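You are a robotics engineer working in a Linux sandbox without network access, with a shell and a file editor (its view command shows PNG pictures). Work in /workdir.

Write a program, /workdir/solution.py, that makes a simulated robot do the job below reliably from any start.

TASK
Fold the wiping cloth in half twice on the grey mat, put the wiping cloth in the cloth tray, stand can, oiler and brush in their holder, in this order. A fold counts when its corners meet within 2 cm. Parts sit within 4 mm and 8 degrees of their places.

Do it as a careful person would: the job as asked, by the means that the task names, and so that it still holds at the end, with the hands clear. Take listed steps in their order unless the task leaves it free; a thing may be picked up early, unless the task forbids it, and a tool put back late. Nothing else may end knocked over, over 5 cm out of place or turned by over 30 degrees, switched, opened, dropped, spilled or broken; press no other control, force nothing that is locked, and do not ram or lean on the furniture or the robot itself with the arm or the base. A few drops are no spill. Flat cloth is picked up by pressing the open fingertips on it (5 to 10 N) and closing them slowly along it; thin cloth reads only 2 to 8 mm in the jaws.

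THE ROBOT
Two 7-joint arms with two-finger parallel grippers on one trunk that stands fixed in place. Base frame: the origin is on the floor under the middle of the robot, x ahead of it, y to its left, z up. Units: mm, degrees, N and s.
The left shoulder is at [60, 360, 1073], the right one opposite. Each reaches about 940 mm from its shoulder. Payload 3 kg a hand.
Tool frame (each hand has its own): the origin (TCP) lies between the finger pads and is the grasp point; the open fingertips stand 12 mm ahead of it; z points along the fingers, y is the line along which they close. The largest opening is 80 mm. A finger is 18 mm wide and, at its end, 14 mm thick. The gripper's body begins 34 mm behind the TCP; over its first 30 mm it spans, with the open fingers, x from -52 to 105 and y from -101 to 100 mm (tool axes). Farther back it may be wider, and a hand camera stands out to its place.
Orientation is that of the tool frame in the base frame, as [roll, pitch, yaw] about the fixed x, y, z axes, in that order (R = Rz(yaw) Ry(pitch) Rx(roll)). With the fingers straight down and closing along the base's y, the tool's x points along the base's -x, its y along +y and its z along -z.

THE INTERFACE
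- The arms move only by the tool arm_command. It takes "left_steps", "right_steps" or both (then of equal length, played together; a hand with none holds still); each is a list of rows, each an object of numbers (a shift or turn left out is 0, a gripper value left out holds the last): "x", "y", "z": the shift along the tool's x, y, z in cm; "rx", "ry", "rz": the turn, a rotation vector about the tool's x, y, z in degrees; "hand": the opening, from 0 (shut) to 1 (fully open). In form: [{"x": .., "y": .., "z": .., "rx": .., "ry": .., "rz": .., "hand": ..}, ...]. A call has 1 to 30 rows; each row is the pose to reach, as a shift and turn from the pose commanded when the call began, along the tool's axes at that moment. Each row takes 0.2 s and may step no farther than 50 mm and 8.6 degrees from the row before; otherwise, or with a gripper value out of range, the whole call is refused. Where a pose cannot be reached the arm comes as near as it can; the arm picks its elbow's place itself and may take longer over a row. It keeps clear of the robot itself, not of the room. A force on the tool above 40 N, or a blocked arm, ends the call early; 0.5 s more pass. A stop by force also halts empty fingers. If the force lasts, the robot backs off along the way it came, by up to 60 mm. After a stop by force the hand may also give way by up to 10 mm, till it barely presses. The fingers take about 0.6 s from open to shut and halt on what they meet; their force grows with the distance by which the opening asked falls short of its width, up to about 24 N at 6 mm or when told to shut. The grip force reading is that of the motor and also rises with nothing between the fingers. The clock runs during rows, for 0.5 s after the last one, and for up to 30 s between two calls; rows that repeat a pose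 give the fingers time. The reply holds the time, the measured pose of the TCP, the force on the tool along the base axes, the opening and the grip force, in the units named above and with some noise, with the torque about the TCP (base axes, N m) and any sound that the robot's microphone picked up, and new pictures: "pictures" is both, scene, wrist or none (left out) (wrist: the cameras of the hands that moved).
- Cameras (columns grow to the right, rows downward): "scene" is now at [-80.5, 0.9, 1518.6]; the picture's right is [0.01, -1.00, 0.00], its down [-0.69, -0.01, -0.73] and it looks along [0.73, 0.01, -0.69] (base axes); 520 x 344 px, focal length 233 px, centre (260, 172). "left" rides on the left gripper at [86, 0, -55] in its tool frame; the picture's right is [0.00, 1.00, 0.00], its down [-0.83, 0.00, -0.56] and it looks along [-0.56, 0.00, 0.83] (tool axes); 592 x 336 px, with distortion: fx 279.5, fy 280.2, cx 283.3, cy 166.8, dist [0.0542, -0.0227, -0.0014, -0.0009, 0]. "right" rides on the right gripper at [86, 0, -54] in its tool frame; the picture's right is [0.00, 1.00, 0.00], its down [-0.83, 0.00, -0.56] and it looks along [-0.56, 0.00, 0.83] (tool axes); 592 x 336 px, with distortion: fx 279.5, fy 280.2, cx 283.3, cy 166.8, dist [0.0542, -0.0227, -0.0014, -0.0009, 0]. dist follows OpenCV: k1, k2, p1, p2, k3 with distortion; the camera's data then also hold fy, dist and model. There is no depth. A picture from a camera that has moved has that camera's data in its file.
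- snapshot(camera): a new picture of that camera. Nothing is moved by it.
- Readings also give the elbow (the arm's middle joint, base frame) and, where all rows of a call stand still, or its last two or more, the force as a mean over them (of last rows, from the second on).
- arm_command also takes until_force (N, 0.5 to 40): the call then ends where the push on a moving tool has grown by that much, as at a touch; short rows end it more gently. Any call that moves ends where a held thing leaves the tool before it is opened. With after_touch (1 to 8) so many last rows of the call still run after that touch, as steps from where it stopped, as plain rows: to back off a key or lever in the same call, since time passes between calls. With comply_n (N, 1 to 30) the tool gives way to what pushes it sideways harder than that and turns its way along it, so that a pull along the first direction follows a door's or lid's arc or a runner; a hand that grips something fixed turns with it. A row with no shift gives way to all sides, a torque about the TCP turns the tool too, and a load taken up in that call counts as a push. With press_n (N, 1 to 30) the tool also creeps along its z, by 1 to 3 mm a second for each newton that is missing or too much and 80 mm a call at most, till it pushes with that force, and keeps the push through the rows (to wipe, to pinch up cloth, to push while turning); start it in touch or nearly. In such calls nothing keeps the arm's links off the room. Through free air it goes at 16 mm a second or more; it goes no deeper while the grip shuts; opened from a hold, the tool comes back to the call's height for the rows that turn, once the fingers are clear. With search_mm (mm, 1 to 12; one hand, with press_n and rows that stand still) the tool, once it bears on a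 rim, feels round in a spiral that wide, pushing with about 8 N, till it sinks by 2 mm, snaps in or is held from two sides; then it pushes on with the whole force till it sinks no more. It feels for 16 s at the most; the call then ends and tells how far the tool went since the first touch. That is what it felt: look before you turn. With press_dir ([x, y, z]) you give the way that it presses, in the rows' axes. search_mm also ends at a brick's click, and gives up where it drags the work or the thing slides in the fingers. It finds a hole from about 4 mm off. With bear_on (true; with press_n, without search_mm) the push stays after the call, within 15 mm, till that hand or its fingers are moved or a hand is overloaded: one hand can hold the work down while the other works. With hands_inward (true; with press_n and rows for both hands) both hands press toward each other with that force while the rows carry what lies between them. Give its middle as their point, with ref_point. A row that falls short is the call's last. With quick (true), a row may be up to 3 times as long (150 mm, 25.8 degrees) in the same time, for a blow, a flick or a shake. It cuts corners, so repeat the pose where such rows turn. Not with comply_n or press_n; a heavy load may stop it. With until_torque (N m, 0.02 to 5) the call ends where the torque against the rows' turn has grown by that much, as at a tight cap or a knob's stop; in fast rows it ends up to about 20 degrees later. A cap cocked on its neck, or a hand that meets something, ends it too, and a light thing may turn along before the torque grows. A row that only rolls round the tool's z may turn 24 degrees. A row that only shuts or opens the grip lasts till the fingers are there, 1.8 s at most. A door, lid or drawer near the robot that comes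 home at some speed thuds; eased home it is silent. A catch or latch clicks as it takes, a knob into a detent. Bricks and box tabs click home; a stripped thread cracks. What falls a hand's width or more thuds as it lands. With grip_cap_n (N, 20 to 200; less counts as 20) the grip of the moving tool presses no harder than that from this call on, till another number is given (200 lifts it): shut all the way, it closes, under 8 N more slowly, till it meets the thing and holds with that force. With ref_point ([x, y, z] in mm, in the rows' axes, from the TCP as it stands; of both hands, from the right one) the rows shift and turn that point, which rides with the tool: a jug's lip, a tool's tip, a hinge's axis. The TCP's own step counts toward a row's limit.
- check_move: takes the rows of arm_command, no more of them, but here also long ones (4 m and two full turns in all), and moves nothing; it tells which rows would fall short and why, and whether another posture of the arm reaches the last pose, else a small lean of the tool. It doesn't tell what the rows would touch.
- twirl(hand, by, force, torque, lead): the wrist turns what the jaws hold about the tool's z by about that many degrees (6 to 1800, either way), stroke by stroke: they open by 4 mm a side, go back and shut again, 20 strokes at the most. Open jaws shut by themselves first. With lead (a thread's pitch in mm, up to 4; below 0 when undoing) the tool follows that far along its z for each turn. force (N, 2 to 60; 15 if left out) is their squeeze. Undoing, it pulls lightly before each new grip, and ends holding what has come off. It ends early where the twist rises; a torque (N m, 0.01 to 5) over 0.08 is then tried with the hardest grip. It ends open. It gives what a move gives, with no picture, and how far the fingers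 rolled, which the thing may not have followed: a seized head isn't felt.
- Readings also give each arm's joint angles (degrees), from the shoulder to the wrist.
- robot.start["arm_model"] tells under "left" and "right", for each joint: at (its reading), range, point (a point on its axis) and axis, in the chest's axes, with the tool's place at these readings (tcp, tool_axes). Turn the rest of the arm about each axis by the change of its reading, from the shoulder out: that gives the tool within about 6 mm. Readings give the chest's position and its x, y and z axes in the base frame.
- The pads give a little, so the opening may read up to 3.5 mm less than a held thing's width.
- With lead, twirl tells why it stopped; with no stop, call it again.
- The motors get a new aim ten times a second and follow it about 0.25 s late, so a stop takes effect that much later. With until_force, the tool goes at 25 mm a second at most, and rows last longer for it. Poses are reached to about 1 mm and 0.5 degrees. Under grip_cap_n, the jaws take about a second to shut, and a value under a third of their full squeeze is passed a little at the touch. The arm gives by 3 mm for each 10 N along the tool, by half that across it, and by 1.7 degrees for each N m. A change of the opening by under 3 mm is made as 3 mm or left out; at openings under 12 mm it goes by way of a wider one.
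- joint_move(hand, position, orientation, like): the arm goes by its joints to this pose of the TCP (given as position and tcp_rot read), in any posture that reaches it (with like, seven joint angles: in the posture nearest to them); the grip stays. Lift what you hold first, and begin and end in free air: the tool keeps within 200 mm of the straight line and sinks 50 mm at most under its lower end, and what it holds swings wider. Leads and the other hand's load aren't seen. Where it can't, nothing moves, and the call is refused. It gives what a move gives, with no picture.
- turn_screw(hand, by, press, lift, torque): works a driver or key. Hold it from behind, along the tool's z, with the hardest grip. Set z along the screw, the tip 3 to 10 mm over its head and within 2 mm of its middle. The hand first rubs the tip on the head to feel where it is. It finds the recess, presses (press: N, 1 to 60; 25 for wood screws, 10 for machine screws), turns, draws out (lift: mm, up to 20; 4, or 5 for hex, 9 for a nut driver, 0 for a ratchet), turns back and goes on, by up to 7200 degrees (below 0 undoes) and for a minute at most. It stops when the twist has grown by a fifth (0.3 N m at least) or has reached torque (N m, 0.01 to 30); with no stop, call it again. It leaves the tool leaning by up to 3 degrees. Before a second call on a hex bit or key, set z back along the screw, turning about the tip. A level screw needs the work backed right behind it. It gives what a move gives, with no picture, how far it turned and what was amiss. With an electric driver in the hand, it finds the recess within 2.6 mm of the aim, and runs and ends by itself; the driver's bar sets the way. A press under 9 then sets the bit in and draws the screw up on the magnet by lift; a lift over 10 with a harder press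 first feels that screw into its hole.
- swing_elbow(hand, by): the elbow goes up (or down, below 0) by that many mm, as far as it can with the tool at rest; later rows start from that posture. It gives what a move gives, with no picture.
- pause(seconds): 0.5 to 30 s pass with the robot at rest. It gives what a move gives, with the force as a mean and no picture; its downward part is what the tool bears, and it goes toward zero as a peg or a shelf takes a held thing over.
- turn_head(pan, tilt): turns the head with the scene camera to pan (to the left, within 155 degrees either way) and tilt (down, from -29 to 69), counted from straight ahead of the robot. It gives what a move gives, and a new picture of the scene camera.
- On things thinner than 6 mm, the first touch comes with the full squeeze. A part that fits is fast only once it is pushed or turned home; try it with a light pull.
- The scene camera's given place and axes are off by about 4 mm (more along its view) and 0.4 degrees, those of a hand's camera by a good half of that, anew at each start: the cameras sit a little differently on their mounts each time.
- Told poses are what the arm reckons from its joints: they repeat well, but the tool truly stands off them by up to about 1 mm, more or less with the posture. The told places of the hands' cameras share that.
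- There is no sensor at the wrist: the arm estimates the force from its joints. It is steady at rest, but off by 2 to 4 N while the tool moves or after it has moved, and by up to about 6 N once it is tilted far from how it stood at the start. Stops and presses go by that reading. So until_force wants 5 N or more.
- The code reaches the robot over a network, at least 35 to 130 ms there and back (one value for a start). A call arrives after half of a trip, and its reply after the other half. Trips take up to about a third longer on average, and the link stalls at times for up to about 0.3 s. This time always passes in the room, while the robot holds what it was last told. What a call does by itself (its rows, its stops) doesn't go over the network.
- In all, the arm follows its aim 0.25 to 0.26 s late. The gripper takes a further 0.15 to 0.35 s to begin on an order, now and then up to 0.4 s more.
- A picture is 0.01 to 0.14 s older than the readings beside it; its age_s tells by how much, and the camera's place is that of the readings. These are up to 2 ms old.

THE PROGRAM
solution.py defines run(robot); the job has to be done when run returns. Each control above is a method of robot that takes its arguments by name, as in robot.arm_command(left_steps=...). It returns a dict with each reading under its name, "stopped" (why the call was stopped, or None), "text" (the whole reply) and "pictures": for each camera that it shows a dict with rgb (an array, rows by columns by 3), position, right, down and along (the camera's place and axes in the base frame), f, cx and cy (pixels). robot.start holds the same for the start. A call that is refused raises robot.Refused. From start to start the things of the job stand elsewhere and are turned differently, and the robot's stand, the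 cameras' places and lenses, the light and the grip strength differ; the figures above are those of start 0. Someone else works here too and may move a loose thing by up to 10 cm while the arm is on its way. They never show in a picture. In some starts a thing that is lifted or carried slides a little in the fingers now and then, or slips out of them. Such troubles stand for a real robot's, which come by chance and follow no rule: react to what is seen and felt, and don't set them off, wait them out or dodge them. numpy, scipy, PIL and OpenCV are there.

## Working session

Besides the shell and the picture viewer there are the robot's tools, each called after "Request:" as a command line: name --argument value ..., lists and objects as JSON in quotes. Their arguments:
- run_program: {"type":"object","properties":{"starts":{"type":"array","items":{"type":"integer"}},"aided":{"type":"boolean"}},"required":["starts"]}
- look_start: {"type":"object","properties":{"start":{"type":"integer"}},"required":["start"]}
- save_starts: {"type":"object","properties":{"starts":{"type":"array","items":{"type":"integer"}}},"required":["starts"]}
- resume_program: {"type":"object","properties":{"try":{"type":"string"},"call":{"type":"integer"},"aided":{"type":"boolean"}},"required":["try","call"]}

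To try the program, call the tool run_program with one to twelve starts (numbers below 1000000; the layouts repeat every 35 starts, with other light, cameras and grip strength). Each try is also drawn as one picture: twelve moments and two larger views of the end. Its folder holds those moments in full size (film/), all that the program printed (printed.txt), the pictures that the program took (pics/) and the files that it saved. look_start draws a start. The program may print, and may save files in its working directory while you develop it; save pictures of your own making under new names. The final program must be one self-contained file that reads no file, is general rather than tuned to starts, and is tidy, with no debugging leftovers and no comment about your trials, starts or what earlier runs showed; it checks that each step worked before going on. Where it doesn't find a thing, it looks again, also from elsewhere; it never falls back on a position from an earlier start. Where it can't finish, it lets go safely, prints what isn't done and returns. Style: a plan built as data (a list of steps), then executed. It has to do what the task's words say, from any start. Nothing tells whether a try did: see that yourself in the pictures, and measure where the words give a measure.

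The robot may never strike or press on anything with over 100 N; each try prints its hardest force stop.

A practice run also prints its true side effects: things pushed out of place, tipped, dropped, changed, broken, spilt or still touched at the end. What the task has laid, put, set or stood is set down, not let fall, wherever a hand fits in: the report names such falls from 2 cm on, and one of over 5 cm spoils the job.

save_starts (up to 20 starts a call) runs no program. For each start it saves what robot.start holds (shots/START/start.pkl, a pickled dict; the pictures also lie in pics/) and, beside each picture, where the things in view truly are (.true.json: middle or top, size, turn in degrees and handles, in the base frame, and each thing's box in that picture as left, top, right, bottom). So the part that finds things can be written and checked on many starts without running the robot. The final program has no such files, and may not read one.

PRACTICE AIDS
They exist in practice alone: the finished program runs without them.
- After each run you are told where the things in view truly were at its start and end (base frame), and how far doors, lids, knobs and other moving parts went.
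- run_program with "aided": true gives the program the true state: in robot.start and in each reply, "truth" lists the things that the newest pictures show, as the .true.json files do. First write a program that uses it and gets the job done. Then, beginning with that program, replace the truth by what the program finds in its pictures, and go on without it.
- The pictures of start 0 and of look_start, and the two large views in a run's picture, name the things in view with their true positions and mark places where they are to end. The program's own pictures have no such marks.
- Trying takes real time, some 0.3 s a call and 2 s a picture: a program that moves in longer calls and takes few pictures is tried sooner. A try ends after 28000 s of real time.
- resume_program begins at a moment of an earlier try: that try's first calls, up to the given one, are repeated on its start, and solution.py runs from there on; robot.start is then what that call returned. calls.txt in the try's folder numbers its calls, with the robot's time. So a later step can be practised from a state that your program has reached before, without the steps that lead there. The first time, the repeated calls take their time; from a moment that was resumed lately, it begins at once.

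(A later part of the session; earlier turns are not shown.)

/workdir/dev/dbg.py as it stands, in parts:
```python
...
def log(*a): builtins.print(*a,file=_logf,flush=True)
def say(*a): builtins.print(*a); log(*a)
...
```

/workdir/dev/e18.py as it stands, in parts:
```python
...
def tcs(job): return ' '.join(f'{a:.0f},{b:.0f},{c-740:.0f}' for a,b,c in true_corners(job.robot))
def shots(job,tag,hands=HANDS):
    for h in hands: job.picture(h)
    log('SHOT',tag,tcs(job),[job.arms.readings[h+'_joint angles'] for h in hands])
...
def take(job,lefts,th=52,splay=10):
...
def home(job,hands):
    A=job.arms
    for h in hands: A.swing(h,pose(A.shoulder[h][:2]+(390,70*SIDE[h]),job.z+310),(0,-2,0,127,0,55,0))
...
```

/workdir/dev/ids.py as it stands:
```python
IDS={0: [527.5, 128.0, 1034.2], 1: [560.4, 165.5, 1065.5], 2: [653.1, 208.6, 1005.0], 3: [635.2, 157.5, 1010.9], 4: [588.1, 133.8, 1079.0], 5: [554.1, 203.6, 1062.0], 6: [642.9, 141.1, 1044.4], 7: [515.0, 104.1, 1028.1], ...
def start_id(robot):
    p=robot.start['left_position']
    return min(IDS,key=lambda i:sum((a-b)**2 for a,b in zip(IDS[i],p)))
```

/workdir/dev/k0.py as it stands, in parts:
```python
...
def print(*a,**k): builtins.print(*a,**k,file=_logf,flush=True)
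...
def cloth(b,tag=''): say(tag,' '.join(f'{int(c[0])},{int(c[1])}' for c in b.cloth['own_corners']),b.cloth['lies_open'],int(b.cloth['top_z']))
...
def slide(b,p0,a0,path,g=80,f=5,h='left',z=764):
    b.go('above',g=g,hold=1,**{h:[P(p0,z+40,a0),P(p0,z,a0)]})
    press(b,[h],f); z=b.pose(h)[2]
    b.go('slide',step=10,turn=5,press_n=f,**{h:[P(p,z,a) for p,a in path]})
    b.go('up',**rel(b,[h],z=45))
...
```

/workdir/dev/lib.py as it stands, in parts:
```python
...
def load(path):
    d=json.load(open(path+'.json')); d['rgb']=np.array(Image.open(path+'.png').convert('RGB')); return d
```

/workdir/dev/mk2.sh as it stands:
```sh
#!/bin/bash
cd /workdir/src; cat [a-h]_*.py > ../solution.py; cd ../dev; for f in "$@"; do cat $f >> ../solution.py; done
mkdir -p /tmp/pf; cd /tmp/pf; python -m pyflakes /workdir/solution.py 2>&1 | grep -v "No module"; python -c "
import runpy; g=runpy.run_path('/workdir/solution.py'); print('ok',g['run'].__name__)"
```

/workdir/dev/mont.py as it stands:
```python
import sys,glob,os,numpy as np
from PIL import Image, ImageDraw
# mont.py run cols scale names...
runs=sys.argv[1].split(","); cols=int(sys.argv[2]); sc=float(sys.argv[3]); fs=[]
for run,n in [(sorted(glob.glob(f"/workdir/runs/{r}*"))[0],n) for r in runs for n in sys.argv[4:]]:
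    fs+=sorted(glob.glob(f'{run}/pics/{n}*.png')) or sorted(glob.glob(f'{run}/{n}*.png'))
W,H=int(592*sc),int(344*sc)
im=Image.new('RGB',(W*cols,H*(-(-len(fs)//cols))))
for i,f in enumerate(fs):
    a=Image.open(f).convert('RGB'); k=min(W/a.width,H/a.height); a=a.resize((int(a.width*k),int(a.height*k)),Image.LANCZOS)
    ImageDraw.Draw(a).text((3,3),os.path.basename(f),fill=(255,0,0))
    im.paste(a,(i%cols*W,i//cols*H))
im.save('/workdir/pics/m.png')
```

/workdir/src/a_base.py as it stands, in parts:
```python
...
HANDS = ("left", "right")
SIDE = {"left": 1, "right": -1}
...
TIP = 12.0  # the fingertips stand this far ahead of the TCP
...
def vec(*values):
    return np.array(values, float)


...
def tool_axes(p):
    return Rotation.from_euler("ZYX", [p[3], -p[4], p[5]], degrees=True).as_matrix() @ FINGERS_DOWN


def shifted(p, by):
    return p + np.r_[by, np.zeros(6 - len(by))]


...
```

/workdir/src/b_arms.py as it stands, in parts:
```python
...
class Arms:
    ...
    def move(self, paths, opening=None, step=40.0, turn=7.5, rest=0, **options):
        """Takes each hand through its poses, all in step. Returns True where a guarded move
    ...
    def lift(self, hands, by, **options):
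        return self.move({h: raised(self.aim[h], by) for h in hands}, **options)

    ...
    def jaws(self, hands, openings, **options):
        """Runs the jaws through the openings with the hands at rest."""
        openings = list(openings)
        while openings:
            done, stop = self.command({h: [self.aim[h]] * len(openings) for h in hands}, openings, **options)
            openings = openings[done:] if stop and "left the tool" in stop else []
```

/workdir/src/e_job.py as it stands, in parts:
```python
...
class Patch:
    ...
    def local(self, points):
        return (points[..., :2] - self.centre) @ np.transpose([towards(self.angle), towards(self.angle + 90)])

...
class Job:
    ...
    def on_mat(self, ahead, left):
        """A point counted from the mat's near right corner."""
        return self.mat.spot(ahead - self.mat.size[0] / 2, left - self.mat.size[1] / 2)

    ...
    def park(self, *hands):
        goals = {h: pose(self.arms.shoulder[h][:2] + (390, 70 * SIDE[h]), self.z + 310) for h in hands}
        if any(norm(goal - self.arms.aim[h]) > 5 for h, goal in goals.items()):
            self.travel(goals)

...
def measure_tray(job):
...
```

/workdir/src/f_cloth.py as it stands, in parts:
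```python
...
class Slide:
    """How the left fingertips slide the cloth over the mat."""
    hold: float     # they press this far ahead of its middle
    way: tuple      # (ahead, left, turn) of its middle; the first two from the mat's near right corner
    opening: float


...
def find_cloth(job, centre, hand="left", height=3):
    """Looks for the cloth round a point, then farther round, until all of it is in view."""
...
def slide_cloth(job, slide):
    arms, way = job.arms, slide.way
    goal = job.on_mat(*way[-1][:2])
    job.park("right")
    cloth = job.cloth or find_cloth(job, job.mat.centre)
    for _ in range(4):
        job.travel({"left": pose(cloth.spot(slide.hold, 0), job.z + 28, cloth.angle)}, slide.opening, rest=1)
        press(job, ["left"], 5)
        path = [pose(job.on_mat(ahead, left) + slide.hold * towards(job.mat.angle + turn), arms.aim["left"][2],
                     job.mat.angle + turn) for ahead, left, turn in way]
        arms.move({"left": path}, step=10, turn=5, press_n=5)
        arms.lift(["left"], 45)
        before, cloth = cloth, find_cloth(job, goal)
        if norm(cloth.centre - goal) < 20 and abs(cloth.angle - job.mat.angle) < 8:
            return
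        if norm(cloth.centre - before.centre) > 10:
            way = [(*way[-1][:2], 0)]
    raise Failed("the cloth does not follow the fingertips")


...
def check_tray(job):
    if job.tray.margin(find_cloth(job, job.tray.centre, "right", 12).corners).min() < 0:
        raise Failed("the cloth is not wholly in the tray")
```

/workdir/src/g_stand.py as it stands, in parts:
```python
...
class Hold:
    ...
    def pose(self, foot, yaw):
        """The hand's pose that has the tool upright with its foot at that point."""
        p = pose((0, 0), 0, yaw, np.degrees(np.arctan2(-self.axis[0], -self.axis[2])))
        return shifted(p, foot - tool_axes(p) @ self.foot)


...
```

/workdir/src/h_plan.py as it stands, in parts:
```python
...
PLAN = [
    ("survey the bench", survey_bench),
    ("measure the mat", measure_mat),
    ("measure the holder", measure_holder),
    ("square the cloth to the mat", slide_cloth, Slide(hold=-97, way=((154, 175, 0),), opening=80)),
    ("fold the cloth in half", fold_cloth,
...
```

```bash
cd /workdir; grep -A200 "STEP f2" runs/026_start0/log.txt | grep -v -e taken -e ">picture" | cut -c1-230; tail -32 runs/026_start1/log.txt | head -12| cut -c1-400;  tail -32 runs/026_start3/log.txt | head -14| cut -c1-400; grep SHOT runs/026_start[245]/log.txt | cut -c10-190; cd dev; python mont.py 026_start0,026_start4,026_start5 1 0.1 000; ls ../runs/026_start0/pics/*.png | tail -24
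```

```text
STEP f2
LOC [-25.7 166.7 -29.4  18.  269.   18.6 266.3 165.9] 18.52691707395232
[59] fold2>take>swing t=137.4  
[60] fold2>take>swing t=141.5  
[61] fold2>take t=144.2  | l [500.3 140.9 744.7 -98.2   6.3  52.5] F[-1.1, -0.4, -0.7] o=55.6 g=0.0 | r [499.5  13.2 744.3  97.6   6.  -52.3] F[2.1, 2.6, -2.0] o=56.0 g=0.0 
[62] fold2>take t=147.6  | l [553.  139.6 766.8 -98.2   6.3  52.5] F[-0.3, -0.2, -1.5] o=55.6 g=0.0 | r [552.7  12.8 767.1  97.6   6.  -52.2] F[1.1, 1.8, -3.6] o=56.0 g=0.0 
SHOT under 532,4,14 829,4,3 827,6,1 530,7,13 [[27.4, 30.8, -1.6, 131.3, -162.7, 35.3, 92.3], [4.1, 45.4, 35.1, 119.7, -139.0, 46.1, 56.6]]
[65] fold2>take t=151.1  | l [539.  139.5 754.2 -98.2   6.   52.9] F[0.3, 0.2, 4.6] o=2.8 g=23.8 | r [538.   13.3 752.5  97.6   6.4 -53. ] F[4.7, 2.9, 1.4] o=3.6 g=7.0 
SHOT shut 531,5,19 825,2,3 824,4,1 531,8,18 [[29.0, 31.9, -1.9, 133.2, -162.1, 38.5, 93.1], [5.0, 46.6, 34.9, 121.1, -141.0, 49.2, 59.5]]
[68] fold2 t=154.3  | l [689.6 138.6 845.2 -96.1   8.3  34.9] F[-0.5, -0.9, 0.4] o=2.8 g=23.7 | r [690.4  12.8 848.7  95.6   8.6 -35.2] F[-0.4, 1.8, -2.0] o=3.2 g=6.0 
SHOT peak 686,4,116 825,2,3 824,4,1 685,7,115 [[25.4, 41.1, -15.3, 95.2, -128.4, -13.3, 56.1], [-1.9, 48.8, 34.2, 97.6, -91.3, 22.7, 4.1]]
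[71] fold2 t=158.8  | l [803.  137.9 766.6 -92.8   9.7  15.2] F[0.5, -0.7, 1.4] o=2.8 g=24.1 | r [805.5  12.5 766.9  92.3   9.5 -15.2] F[0.0, -0.1, -1.5] o=3.2 g=5.7 
SHOT laid 804,4,35 828,1,3 826,4,1 802,8,36 [[-10.4, 66.2, 34.3, 77.0, -43.1, 31.8, -55.4], [4.1, 81.8, 45.6, 50.3, -55.6, 46.2, -47.1]]
[74] fold2>jaws t=160.5  | l [803.  138.  766.6 -92.8   9.7  15.2] F[0.7, -0.3, 1.0] o=15.6 g=0.1 | r [805.5  12.4 766.8  92.3   9.5 -15.2] F[0.1, 0.1, -1.9] o=16.0 g=0.0 
[75] fold2 t=163.2  | l [833.4 138.4 816.7 -92.8   9.7  15.2] F[-0.5, 0.3, 0.8] o=15.6 g=0.1 | r [834.6  12.9 816.7  92.3   9.5 -15.2] F[0.5, -0.3, -1.3] o=16.0 g=0.1 
SHOT free 849,2,2 828,1,2 826,4,1 848,5,5 [[-9.6, 65.9, 36.8, 69.5, -39.5, 39.2, -59.9], [12.9, 86.5, 47.0, 27.9, -49.3, 56.8, -57.3]]
[78] fold2>lift t=164.9  | l [833.2 138.4 986.1 -92.7   9.6  15.1] F[0.2, 0.1, 0.4] o=15.6 g=0.1 | r [834.9  11.9 985.6  92.3   9.5 -15.1] F[0.3, -0.2, -4.1] o=16.0 g=0.1 
[79] fold2>home>swing t=167.8  
[80] fold2>home>swing t=171.9  
[81] look>travel t=175.4  | l [ 669.9  106.4 1157.2   -0.2  -15.    -0.1] F[1.6, 0.9, 1.1] o=15.6 g=0.0 
   fit [691.86, 146.16, 690.59, -4.46, 845.26, 0.92, 844.11, 148.18] 1.0
CLOTH [691.9 146.2 690.6  -4.5 845.3   0.9 844.1 148.2] [153.5 148.9] 0.7 TRUE [849   2 742 828   1 742 826   4 741 848   5 745]
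over 19 [(2.8, 24), (3.6, 7)] | 530,3,-1 829,4,3 827,6,1 529,6,-4 | 849,2,2 828,1,2 826,4,1 848,5,5
STEP turn
[83] slide_cloth>travel t=179.9  | l [768.3  72.7 767.6   0.7  -0.    0.1] F[-0.3, -0.9, 1.6] o=59.6 g=0.1 
[84] press>lift t=181.4  | l [768.5  72.9 756.9   0.7  -0.    0. ] F[-1.1, 0.0, 2.7] o=59.6 g=0.1 stopped in row 5 (left hand): the force on the tool changed by as much as was asked; the commanded pose now lies on the row's line, 
[85] slide_cloth>press>jaws t=182.8  | l [768.7  72.8 756.4   0.7   0.1   0. ] F[-1.8, 0.8, 5.1] o=59.6 g=0.1 
[86] slide_cloth t=188.8  | l [603.5  93.6 756.4 -90.5   0.1   0. ] F[3.4, 0.4, 5.7] o=59.6 g=0.0 
[87] slide_cloth>lift t=189.7  | l [602.6  94.1 799.3 -90.4   0.   -0.1] F[1.8, -0.3, -0.4] o=59.6 g=0.1 
[88] look>travel t=194.3  | l [ 590.7   93.1 1158.2   -0.3  -15.1    0.1] F[1.4, 0.3, 0.5] o=59.6 g=0.0 
   fit [530.4, 170.84, 529.97, 14.41, 677.23, 14.59, 681.29, 165.63] 1.0
CLOTH [530.4 170.8 530.   14.4 677.2  14.6 681.3 165.6] [149.1 153.8] -0.9 TRUE [531  15 739 531  36 736 535  37 734 534  16 742]
STEP put
[90] park>travel t=197.8  | l [ 449.9  429.7 1049.5   -0.1    0.1   -0.2] F[2.5, -0.9, 0.2] o=59.6 g=0.1 
[91] look>travel t=201.1  | r [ 732.6 -161.1 1107.1    0.2   -9.8   -0.2] F[0.8, -1.8, -1.4] o=16.0 g=0.0 
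[93] park>travel t=205.1  | r [ 449.3 -429.8 1049.9   -0.1   -0.     0.1] F[1.0, 0.5, -2.0] o=16.0 g=0.0 
LOC [-28.1 186.6 -27.7  30.2 119.6  31.1 122.8 182.2]
[94] carry>take>swing t=208.1  
[95] carry>take t=210.7  | r [498.8  89.  744.8  89.7  -0.1 -52.1] F[1.8, 1.5, -0.7] o=56.0 g=0.0 
[96] carry>take t=214.0  | r [553.   88.3 767.1  89.7  -0.1 -52.1] F[1.4, 1.4, -2.5] o=56.0 g=0.0 
SHOT under 530,15,0 530,36,2 533,38,1 533,17,3 [[14.8, 51.9, 36.1, 107.9, -119.3, 56.7, 43.8]]
[98] carry>take t=217.4  | r [538.9  88.7 754.1  89.7  -0.  -52.4] F[3.2, 0.6, 5.0] o=4.8 g=24.2 
SHOT shut 529,16,10 529,38,9 531,39,7 530,20,12 [[16.1, 52.7, 35.6, 108.9, -120.4, 58.1, 46.3]]
[100] carry t=221.3  | r [651.8  87.5 930.4  89.8   0.3 -39.8] F[0.8, 1.6, -2.1] o=4.4 g=23.5 
SHOT hang 633,19,183 635,40,184 635,43,180 643,19,192 [[2.3, 44.2, 46.1, 97.1, -88.4, 47.1, 6.1]]
[102] carry t=226.1  | r [ 874.8 -156.1  899.5   89.8   -0.1  -29.6] F[2.5, 1.4, -2.3] o=4.4 g=23.8 
SHOT over 857,-226,156 861,-206,159 863,-205,155 870,-226,163 [[-13.6, 64.7, 46.0, 67.2, -69.3, 42.7, -42.4]]
[104] carry t=230.5  | r [ 765.6 -156.   773.7   89.6   -0.2   -7.8] F[2.8, 0.1, -1.1] o=4.4 g=23.7 
SHOT laid 751,-207,12 744,-182,22 742,-158,32 765,-226,25 [[-18.2, 66.9, 46.9, 80.8, -61.1, 50.7, -43.4]]
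[106] carry>jaws t=231.9  | r [ 765.6 -155.9  773.7   89.6   -0.2   -7.8] F[2.4, 0.1, -1.1] o=16.4 g=0.0 
[107] carry t=234.1  | r [ 743.5 -156.2  822.8   89.6   -0.2   -7.8] F[-1.7, -0.3, -4.6] o=16.4 g=0.1 
SHOT free 753,-211,5 745,-198,7 732,-164,9 760,-228,13 [[-22.8, 59.9, 50.7, 89.3, -59.9, 52.0, -41.4]]
[109] carry>lift t=235.7  | r [ 744.  -156.1  993.1   89.6   -0.2   -7.7] F[1.8, 0.1, -1.9] o=16.4 g=0.0 
[110] carry>home>swing t=238.5  
[111] look>travel t=241.9  | r [ 696.4 -181.8 1157.3   -0.3  -15.1    0.1] F[-0.6, 0.7, -2.0] o=16.4 g=0.0 
   fit [749.16, -78.68, 758.54, -227.95, 897.21, -192.72, 902.2, -101.48] 0.8
CLOTH [ 749.2  -78.7  758.5 -227.9  897.2 -192.7  902.2 -101.5] [146.  120.3] 1.8 TRUE [ 753 -211  745  745 -198  747  732 -164  749  760 -228  753]
[(4.8, 24)] | 531,15,-1 531,36,-4 535,37,-6 534,16,2 | 753,-211,5 745,-198,7 732,-164,9 760,-228,13 mid [10.8  1.8]
[113] park>travel t=245.5  | l [ 450.6  429.4 1049.7   -0.1   -0.    -0.2] F[0.9, -0.2, 1.9] o=59.6 g=0.1 | r [ 449.4 -430.4 1048.9    0.1   -0.2   -0.1] F[2.6, -0.3, -0.3] o=16.4 g=0.0 
fold 4 148 294 turn 4 turn 23
      ['taken']
SHOT under 530,7,13 828,4,3 826,8,1 528,13,12 [[27.0, 30.8, -1.5, 131.7, -162.8, 35.7, 92.1], [5.5, 45.4, 34.2, 119.1, -138.7, 46.2, 57.3]]
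[65] fold2>take t=155.8  | l [539.2 143.1 753.7 -98.3   6.1  52.8] F[-0.9, 1.0, 7.5] o=3.1 g=23.8 | r [538.   17.  752.1  97.9   6.2 -52.8] F[1.4, -0.3, 3.6] o=3.7 g=6.2 
[66] fold2>take>shots>picture t=None left 
      ['taken']
[67] fold2>take>shots>picture t=None right 
      ['taken']
SHOT shut 531,9,19 824,1,3 823,6,1 529,14,18 [[27.1, 31.8, -0.7, 133.5, -162.9, 38.8, 92.7], [6.3, 46.5, 34.0, 120.5, -140.5, 48.5, 59.5]]
[68] fold2 t=160.0  | l [689.2 141.6 870.2 -95.9   8.3  34.9] F[-3.0, 0.6, 0.0] o=2.7 g=24.2 | r [688.6  15.  872.9  95.7   8.1 -35.5] F[-0.7, 0.5, -0.9] o=3.1 g=3.8 
[69] fold2>shots>picture t=None left 
      ['taken']
[70] fold2>shots>picture t=None right 
      ['taken']
SHOT under 529,4,14 826,2,3 824,5,1 527,7,12 [[21.5, 30.9, 3.7, 131.8, -161.6, 36.4, 88.8], [4.6, 45.4, 34.7, 119.7, -139.8, 46.4, 57.7]]
[65] fold2>take t=154.8  | l [537.3 141.3 751.4 -97.8   6.2  52.8] F[2.0, 0.7, 3.7] o=4.2 g=6.3 | r [538.2  14.1 752.4  97.8   6.1 -52.8] F[2.5, -1.2, 6.0] o=3.0 g=15.2 
[66] fold2>take>shots>picture t=None left 
      ['taken']
[67] fold2>take>shots>picture t=None right 
      ['taken']
SHOT shut 529,6,20 823,0,3 822,4,1 529,9,19 [[21.8, 32.1, 4.3, 133.7, -161.4, 39.9, 89.4], [5.6, 46.5, 34.4, 120.9, -140.6, 48.8, 59.2]]
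[68] fold2 t=158.4  | l [687.7 139.6 847.3 -95.7   8.1  35.1] F[1.8, 0.3, 1.7] o=3.1 g=4.2 | r [687.5  14.  844.2  96.    8.4 -35. ] F[0.1, -0.7, 0.5] o=2.9 g=14.8 
[69] fold2>shots>picture t=None left 
      ['taken']
[70] fold2>shots>picture t=None right 
      ['taken']
SHOT peak 682,5,114 823,0,3 822,4,1 681,8,113 [[25.9, 40.5, -15.7, 95.9, -128.7, -12.9, 56.7], [-1.2, 48.9, 33.5, 97.7, -91.3, 22.2, 4.2]]
start2/log.txt:SHOT under 530,4,15 826,3,2 823,6,1 527,11,15 [[21.4, 30.7, 4.0, 131.8, -161.5, 36.3, 88.6], [3.7, 45.2, 35.4, 120.2, -139.5, 46.5, 56.9]]
start2/log.txt:SHOT shut 529,6,20 822,0,2 820,3,1 528,12,20 [[21.9, 31.7, 4.5, 133.8, -160.8, 39.8, 88.7], [4.7, 46.5, 35.1, 121.4, -141.0, 49.2, 59.1]]
start2/log.txt:SHOT peak 682,6,92 822,0,2 820,3,1 681,12,93 [[21.3, 42.9, -9.8, 94.8, -132.5, -10.0, 58.1], [-0.6, 51.4, 32.8, 96.2, -95.0, 22.5, 7.0]]
start2/log.txt:SHOT laid 801,7,36 823,0,2 820,3,1 799,12,38 [[-10.3, 65.4, 33.8, 77.9, -42.5, 31.5, -55.2], [3.3, 81.4, 46.1, 51.8, -56.5, 45.9, -46.6]]
start2/log.txt:SHOT free 839,3,2 823,0,3 820,3,1 838,7,5 [[-9.6, 65.0, 36.3, 70.7, -38.9, 38.8, -59.6], [10.4, 84.8, 47.9, 32.9, -50.8, 55.4, -55.9]]
start2/log.txt:SHOT under 531,15,2 528,32,2 531,34,0 535,16,5 [[14.6, 51.8, 36.4, 108.4, -119.7, 56.8, 44.0]]
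start2/log.txt:SHOT shut 529,16,7 526,33,7 529,35,5 531,20,10 [[15.8, 52.5, 35.9, 109.3, -120.7, 58.2, 46.3]]
start2/log.txt:SHOT hang 638,15,185 630,37,181 631,41,177 644,19,191 [[2.1, 44.2, 46.4, 97.3, -88.3, 47.7, 5.8]]
start2/log.txt:SHOT over 861,-207,155 859,-190,158 857,-185,151 871,-205,160 [[-11.0, 65.0, 45.0, 65.7, -68.8, 42.9, -41.6]]
start2/log.txt:SHOT laid 750,-189,8 739,-143,25 738,-140,25 763,-199,13 [[-17.1, 68.1, 48.2, 79.7, -62.2, 51.6, -42.3]]
start2/log.txt:SHOT free 751,-191,5 735,-148,5 736,-142,6 763,-206,10 [[-21.1, 60.2, 50.8, 88.5, -59.8, 52.2, -40.4]]
start4/log.txt:SHOT under 532,5,13 830,5,3 828,8,1 531,9,12 [[21.1, 30.7, 4.0, 132.0, -161.7, 36.5, 88.6], [4.6, 45.2, 34.7, 119.6, -139.3, 46.2, 57.3]]
start4/log.txt:SHOT shut 533,6,18 826,3,3 825,6,1 532,10,17 [[21.2, 31.7, 4.7, 133.7, -161.6, 39.3, 89.2], [5.5, 46.3, 34.6, 120.8, -140.5, 48.4, 59.2]]
start4/log.txt:SHOT peak 686,6,111 826,3,3 825,6,1 685,10,112 [[25.3, 40.6, -15.2, 95.7, -128.6, -13.1, 55.9], [-1.2, 49.1, 33.9, 97.2, -90.4, 22.9, 3.1]]
start4/log.txt:SHOT laid 802,5,38 827,3,3 825,6,1 801,9,39 [[-9.3, 63.1, 29.5, 82.1, -48.7, 21.6, -49.0], [2.7, 77.8, 41.7, 58.2, -62.1, 37.4, -39.2]]
start4/log.txt:SHOT free 845,4,1 826,3,3 825,6,1 844,7,4 [[-10.5, 60.8, 33.1, 79.4, -45.1, 27.4, -53.2], [3.5, 75.9, 43.7, 54.1, -58.3, 42.4, -43.9]]
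start4/log.txt:SHOT under 530,17,-1 529,35,1 532,36,0 533,18,3 [[15.4, 51.7, 35.6, 107.8, -119.2, 56.1, 44.0]]
start4/log.txt:SHOT shut 527,18,4 527,37,7 530,38,5 529,23,8 [[15.9, 52.8, 36.1, 108.9, -120.6, 58.3, 46.1]]
start4/log.txt:SHOT hang 616,31,170 625,44,177 623,49,174 632,27,183 [[3.2, 44.0, 45.3, 96.8, -87.3, 47.0, 5.3]]
start4/log.txt:SHOT over 841,-195,146 848,-179,152 847,-176,149 859,-199,156 [[-10.6, 65.6, 45.3, 64.6, -68.9, 43.2, -41.9]]
start4/log.txt:SHOT laid 745,-172,10 740,-153,15 743,-129,26 761,-203,36 [[-14.0, 72.3, 50.3, 69.7, -55.7, 62.3, -49.5]]
start4/log.txt:SHOT free 744,-174,5 737,-161,5 737,-129,5 746,-204,5 [[-18.3, 64.4, 52.5, 79.4, -53.6, 62.6, -46.9]]
start5/log.txt:SHOT under 532,5,11 830,4,2 827,6,1 529,10,10 [[21.6, 31.0, 3.4, 131.6, -161.5, 36.2, 88.4], [5.2, 45.4, 33.9, 118.8, -139.3, 45.1, 57.0]]
start5/log.txt:SHOT shut 533,7,19 826,2,3 824,5,1 532,11,19 [[21.6, 32.2, 4.3, 133.5, -161.6, 39.7, 89.5], [6.2, 46.4, 33.8, 120.3, -140.7, 48.3, 59.5]]
start5/log.txt:SHOT peak 686,7,111 826,2,2 824,5,1 684,11,112 [[23.9, 40.6, -13.5, 95.4, -130.2, -12.2, 57.0], [-1.0, 49.5, 33.6, 96.8, -91.0, 22.8, 3.3]]
start5/log.txt:SHOT laid 805,5,31 831,2,2 828,4,1 804,10,33 [[-10.0, 66.8, 33.9, 76.1, -42.3, 31.9, -56.2], [5.3, 83.2, 45.6, 47.6, -54.7, 46.8, -48.6]]
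start5/log.txt:SHOT free 837,2,3 825,0,3 823,3,1 836,5,5 [[-11.0, 63.0, 36.0, 76.1, -40.1, 36.0, -57.7], [5.1, 79.3, 46.6, 47.5, -52.6, 50.5, -49.7]]
start5/log.txt:SHOT under 533,19,8 531,31,9 534,33,6 536,21,10 [[8.3, 50.3, 38.3, 113.7, -124.1, 56.5, 45.8]]
start5/log.txt:SHOT shut 536,21,21 533,32,19 536,34,16 539,23,22 [[9.9, 51.0, 37.8, 114.8, -125.4, 58.7, 48.4]]
start5/log.txt:SHOT hang 650,21,194 647,32,192 649,34,189 653,23,194 [[-3.9, 42.1, 47.9, 102.5, -90.5, 44.3, 6.4]]
start5/log.txt:SHOT over 878,-207,168 875,-196,167 876,-194,163 882,-205,168 [[-15.9, 65.1, 47.1, 67.5, -69.9, 42.6, -44.2]]
start5/log.txt:SHOT laid 773,-207,41 769,-196,42 769,-194,38 776,-205,39 [[-20.9, 67.4, 47.8, 81.3, -62.0, 50.4, -45.2]]
start5/log.txt:SHOT free 742,-202,5 742,-191,6 744,-190,5 743,-199,7 [[-25.6, 60.2, 51.5, 89.8, -60.6, 51.7, -43.2]]
../runs/026_start0/pics/046_left.png
../runs/026_start0/pics/047_right.png
../runs/026_start0/pics/066_left.png
../runs/026_start0/pics/075_left.png
../runs/026_start0/pics/082_left.png
../runs/026_start0/pics/083_right.png
../runs/026_start0/pics/085_left.png
../runs/026_start0/pics/086_right.png
../runs/026_start0/pics/088_left.png
../runs/026_start0/pics/089_right.png
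../runs/026_start0/pics/092_left.png
../runs/026_start0/pics/093_right.png
../runs/026_start0/pics/096_left.png
../runs/026_start0/pics/097_right.png
../runs/026_start0/pics/103_left.png
../runs/026_start0/pics/112_left.png
../runs/026_start0/pics/116_right.png
../runs/026_start0/pics/122_right.png
../runs/026_start0/pics/124_right.png
../runs/026_start0/pics/126_right.png
../runs/026_start0/pics/129_right.png
../runs/026_start0/pics/131_right.png
../runs/026_start0/pics/134_right.png
../runs/026_start0/pics/139_right.png
```

```bash
cd /workdir/dev; python mont.py 026_start0,026_start4,026_start5 6 0.5 093 097 103 112 124 126 129 131 134 139 092 096; grep -h -A2 "^\[71\]" ../runs/026_start[13]/log.txt | cut -c1-700
```

```text
[71] fold2 t=162.2  | l [730.6 140.8 845.4 -94.6   8.8  27.5] F[-0.7, -1.5, 0.8] o=2.7 g=24.2 | r [738.3  13.6 842.6  94.2   9.1 -25.9] F[0.2, 0.3, -0.9] o=3.1 g=3.9 
      ['left hand out of reach, approached as far as the arm can: row 5 (row 5: joint 5, 6 at its end (1 is at the shoulder); short by 9.0 mm and 2.0 degrees)']
Traceback (most recent call last):
--
[71] fold2 t=163.0  | l [803.7 137.5 765.2 -90.8  10.1   5.1] F[0.2, -0.7, 1.8] o=3.1 g=4.4 | r [801.6  10.5 767.6  90.9   9.4  -6. ] F[-1.9, 0.3, -1.5] o=2.9 g=14.4 
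      ['right hand out of reach, approached as far as the arm can: row 13 (row 13: the arm is stretched; short by 4.0 mm and 1.0 degrees)']
Traceback (most recent call last):
```

View /workdir/pics/m.png

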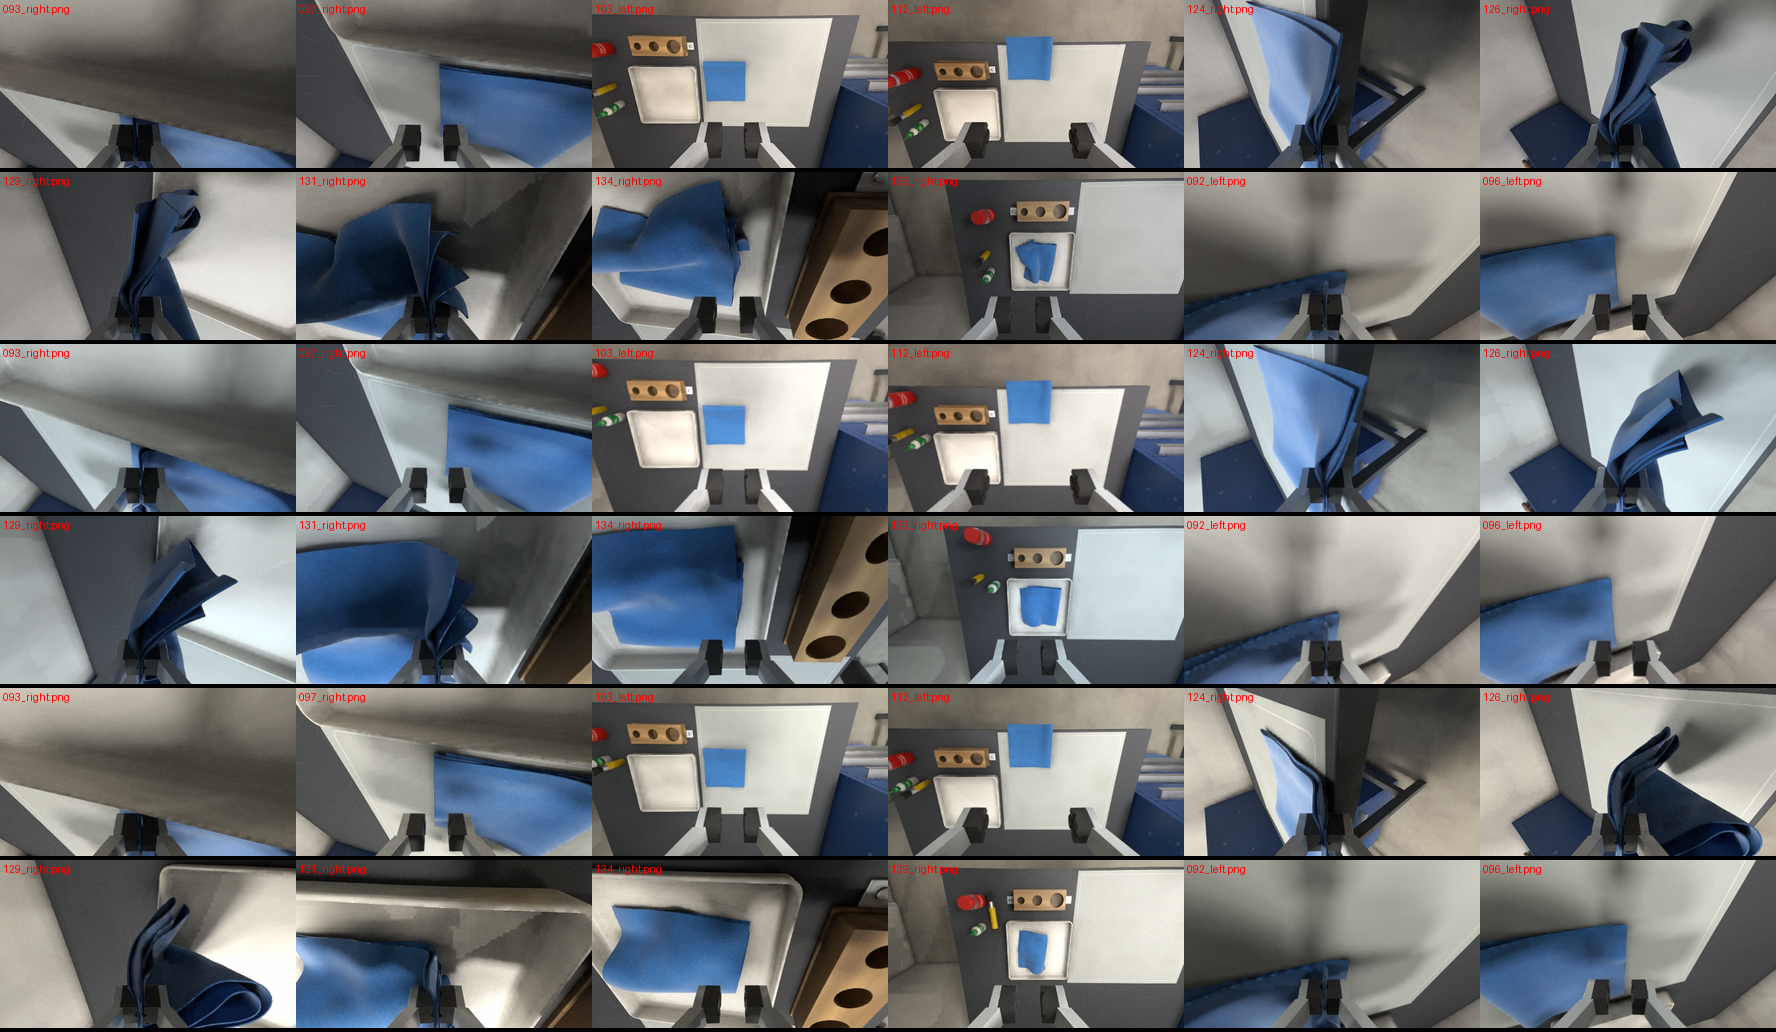

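```bash
cd /workdir; python - <<'E'
import json,glob,numpy as np
P=[]
for k in range(35):
    try: T=json.load(open(f'shots/{k}/pics/000_scene.true.json'))['things']
    except Exception as e: print(k,e); continue
    for t in T:
        if t['name'] in('cleaner can','oiler','dusting brush'): P.append((t['name'][:3],k,*t['centre'][:2]))
P.sort(key=lambda p:-p[3]); print(P[:30])
import pickle
m=pickle.load(open('shots/0/start.pkl','rb'))['arm_model']; print(m['left']['range'],m['right']['range'])
E
sed -i 's/^    opening: float$/    opening: float\n    yaw: float = 0  # of the hand against the cloth/' src/f_cloth.py
python - <<'E'
p='/workdir/src/f_cloth.py'; s=open(p).read()
s=s.replace("job.z + 28, cloth.angle)}, slide.opening","job.z + 28, cloth.angle + slide.yaw)}, slide.opening").replace("job.mat.angle + turn) for ahead, left, turn in way]","job.mat.angle + turn + slide.yaw) for ahead, left, turn in way]")
open(p,'w').write(s)
E
cat > dev/e19.py <<'E'
SLANT_POSTURE={'left':(-45,9,70,145,-145,31,65),'right':(17,35,25,124,-130,40,62)}
SPLAY={'left':2,'right':8}
def slanted(job,hand,ahead,left,height,pitch,splay=None,turn=0):
    yaw,tilt,roll=Rotation.from_euler("ZXY",[job.mat.angle-90*SIDE[hand]+turn,SIDE[hand]*pitch,-(SPLAY[hand] if splay is None else splay)],degrees=True).as_euler("ZYX",degrees=True)
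    if turn>45: yaw%=360
    p=pose(job.on_mat(ahead,left),job.z+height,yaw,-tilt,roll); return shifted(p,-TIP*tool_axes(p)[:,2])
def fold2(job,peak,back,hend,tend,sweep):
    A=job.arms; cl=job.cloth; c0=tcs(job)
    loc=job.mat.local(cl.corners)+vec(*job.mat.size)/2
    lefts={'left':loc[0,1]-13,'right':loc[1,1]+13}; ends={'left':loc[3]-(0,13),'right':loc[2]+(0,13)}; over=edge-loc[:2,0].mean(); log('LOC',loc.ravel(),over)
    g=take(job,lefts,splay=None); back+=over-19
    def both(*pts): return {h:[slanted(job,h,edge+s*(ends[h][0]-back-edge),lefts[h]+s*(ends[h][1]-lefts[h]),z,t) for s,z,t in pts] for h in HANDS}
    A.move(both((.08,.5*peak,50),(.3,.9*peak,42),(.57,peak,33)),step=15,turn=3); shots(job,'peak')
    A.move(both((.83,.7*peak,25),(1,hend,tend)),step=12,turn=3,rest=1); shots(job,'laid')
    A.jaws(HANDS,[16]*3)
    A.move({h:[shifted(A.aim[h],(sweep,0,sweep/2)),shifted(A.aim[h],(sweep+5,0,50))] for h in HANDS},step=8)
    A.lift(HANDS,170); home(job,HANDS)
    find_cloth(job,job.on_mat(200,92),height=5)
    say('over %.0f'%over,[a for a,b in g],'|',tcs(job))
def carry(job,mode):
    A=job.arms; cl=job.cloth; c0=tcs(job); job.park('left'); measure_tray(job); job.park('right'); h='right'
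    loc=job.mat.local(cl.corners)+vec(*job.mat.size)/2; left=loc[:,1].mean(); log('LOC',loc.ravel())
    g=take(job,{'right':left},splay=0)
    tx,ty=job.mat.local(job.tray.centre)+vec(*job.mat.size)/2
    def one(*pts): return {'right':[slanted(job,'right',*p[:4],0,*p[4:]) for p in pts]}
    A.move(one((edge,left,40,50),(edge+40,left,130,35),(edge+110,left,185,15)),step=15,turn=4); shots(job,'hang',['right'])
    if mode=='near':
        A.move(one((tx+70,ty,185,25),(tx+70,ty,150,25)),step=20,turn=4,rest=2); shots(job,'over',['right'])
        A.move(one((tx+25,ty,85,25),(tx-48,ty,22,8)),step=10,turn=4,rest=1); out=vec(-1,0)
    if mode=='rim':
        A.move(one((tx+125,ty,185,50),(tx+125,ty,125,50)),step=20,turn=4,rest=2); shots(job,'over',['right'])
        A.move(one((tx+60,ty,80,35),(tx,ty,50,20),(tx-48,ty,22,8)),step=10,turn=4,rest=1); out=vec(-1,0)
    if mode=='side':
        A.move(one((tx-40,ty+150,185,0,45),(tx-20,ty+150,150,0,70),(tx-10,ty+135,120,0,90)),step=20,turn=4,rest=2); shots(job,'over',['right'])
        A.move(one((tx,ty+70,75,0,90),(tx,ty+10,50,-8,90),(tx,ty-42,22,-18,90)),step=10,turn=4,rest=1); out=vec(0,-1)
    shots(job,'laid',['right'])
    A.jaws(['right'],[16]*3)
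    A.move({h:[shifted(A.aim[h],(*8*out,8)),shifted(A.aim[h],(*5*out,50))]},step=8); shots(job,'free',[h])
    A.lift([h],170); home(job,[h]); check_tray(job)
    say(g,'|',tcs(job),'mid',job.cloth.centre-job.tray.centre)
def setup(job):
    k=start_id(job.robot); mode=['old','near','old','rim','side'][k%5]; say(mode)
    a=(75,29,16,20,8)
    PLAN[5]=('turn',slide_cloth,Slide(hold=0,way=((142,175,15),(153,165,75),(153,135,90),(121,92,90)),opening=80))
    PLAN[6]=('f2',fold2,*a)
    if mode=='old': PLAN[7]=('turn',slide_cloth,Slide(hold=0,way=((190,110,20),(185,110,70),(177,100,90)),opening=60,yaw=-90))
    else:
        PLAN[7]=('turn',slide_cloth,Slide(hold=-15,way=((44,100,0),),opening=70)); PLAN[8]=('put',carry,mode)
E
cd dev; ./mk2.sh dbg.py ids.py e18.py e19.py
```

```text
[('cle', 2, 600.0, -264.0), ('cle', 10, 596.0, -272.0), ('dus', 26, 821.0, -274.0), ('cle', 12, 626.0, -275.0), ('oil', 20, 675.0, -275.0), ('cle', 27, 652.0, -277.0), ('dus', 9, 799.0, -278.0), ('oil', 22, 728.0, -278.0), ('oil', 32, 614.0, -278.0), ('oil', 33, 714.0, -278.0), ('dus', 6, 780.0, -280.0), ('dus', 25, 709.0, -280.0), ('dus', 10, 753.0, -283.0), ('oil', 28, 676.0, -283.0), ('cle', 17, 631.0, -284.0), ('cle', 34, 625.0, -284.0), ('dus', 5, 739.0, -285.0), ('oil', 4, 734.0, -287.0), ('cle', 7, 611.0, -287.0), ('oil', 26, 721.0, -289.0), ('oil', 30, 723.0, -290.0), ('cle', 31, 614.0, -290.0), ('oil', 31, 680.0, -290.0), ('dus', 33, 781.0, -290.0), ('cle', 19, 649.0, -291.0), ('cle', 15, 666.0, -292.0), ('dus', 20, 819.0, -292.0), ('cle', 23, 617.0, -292.0), ('dus', 34, 836.0, -293.0), ('oil', 13, 729.0, -295.0)]
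[[-164.0, 164.0], [-99.0, 99.0], [-164.0, 164.0], [6.0, 174.0], [-164.0, 164.0], [-33.0, 179.0], [-209.0, 119.0]] [[-164.0, 164.0], [-99.0, 99.0], [-164.0, 164.0], [6.0, 174.0], [-164.0, 164.0], [-33.0, 179.0], [-209.0, 119.0]]
ok run
```

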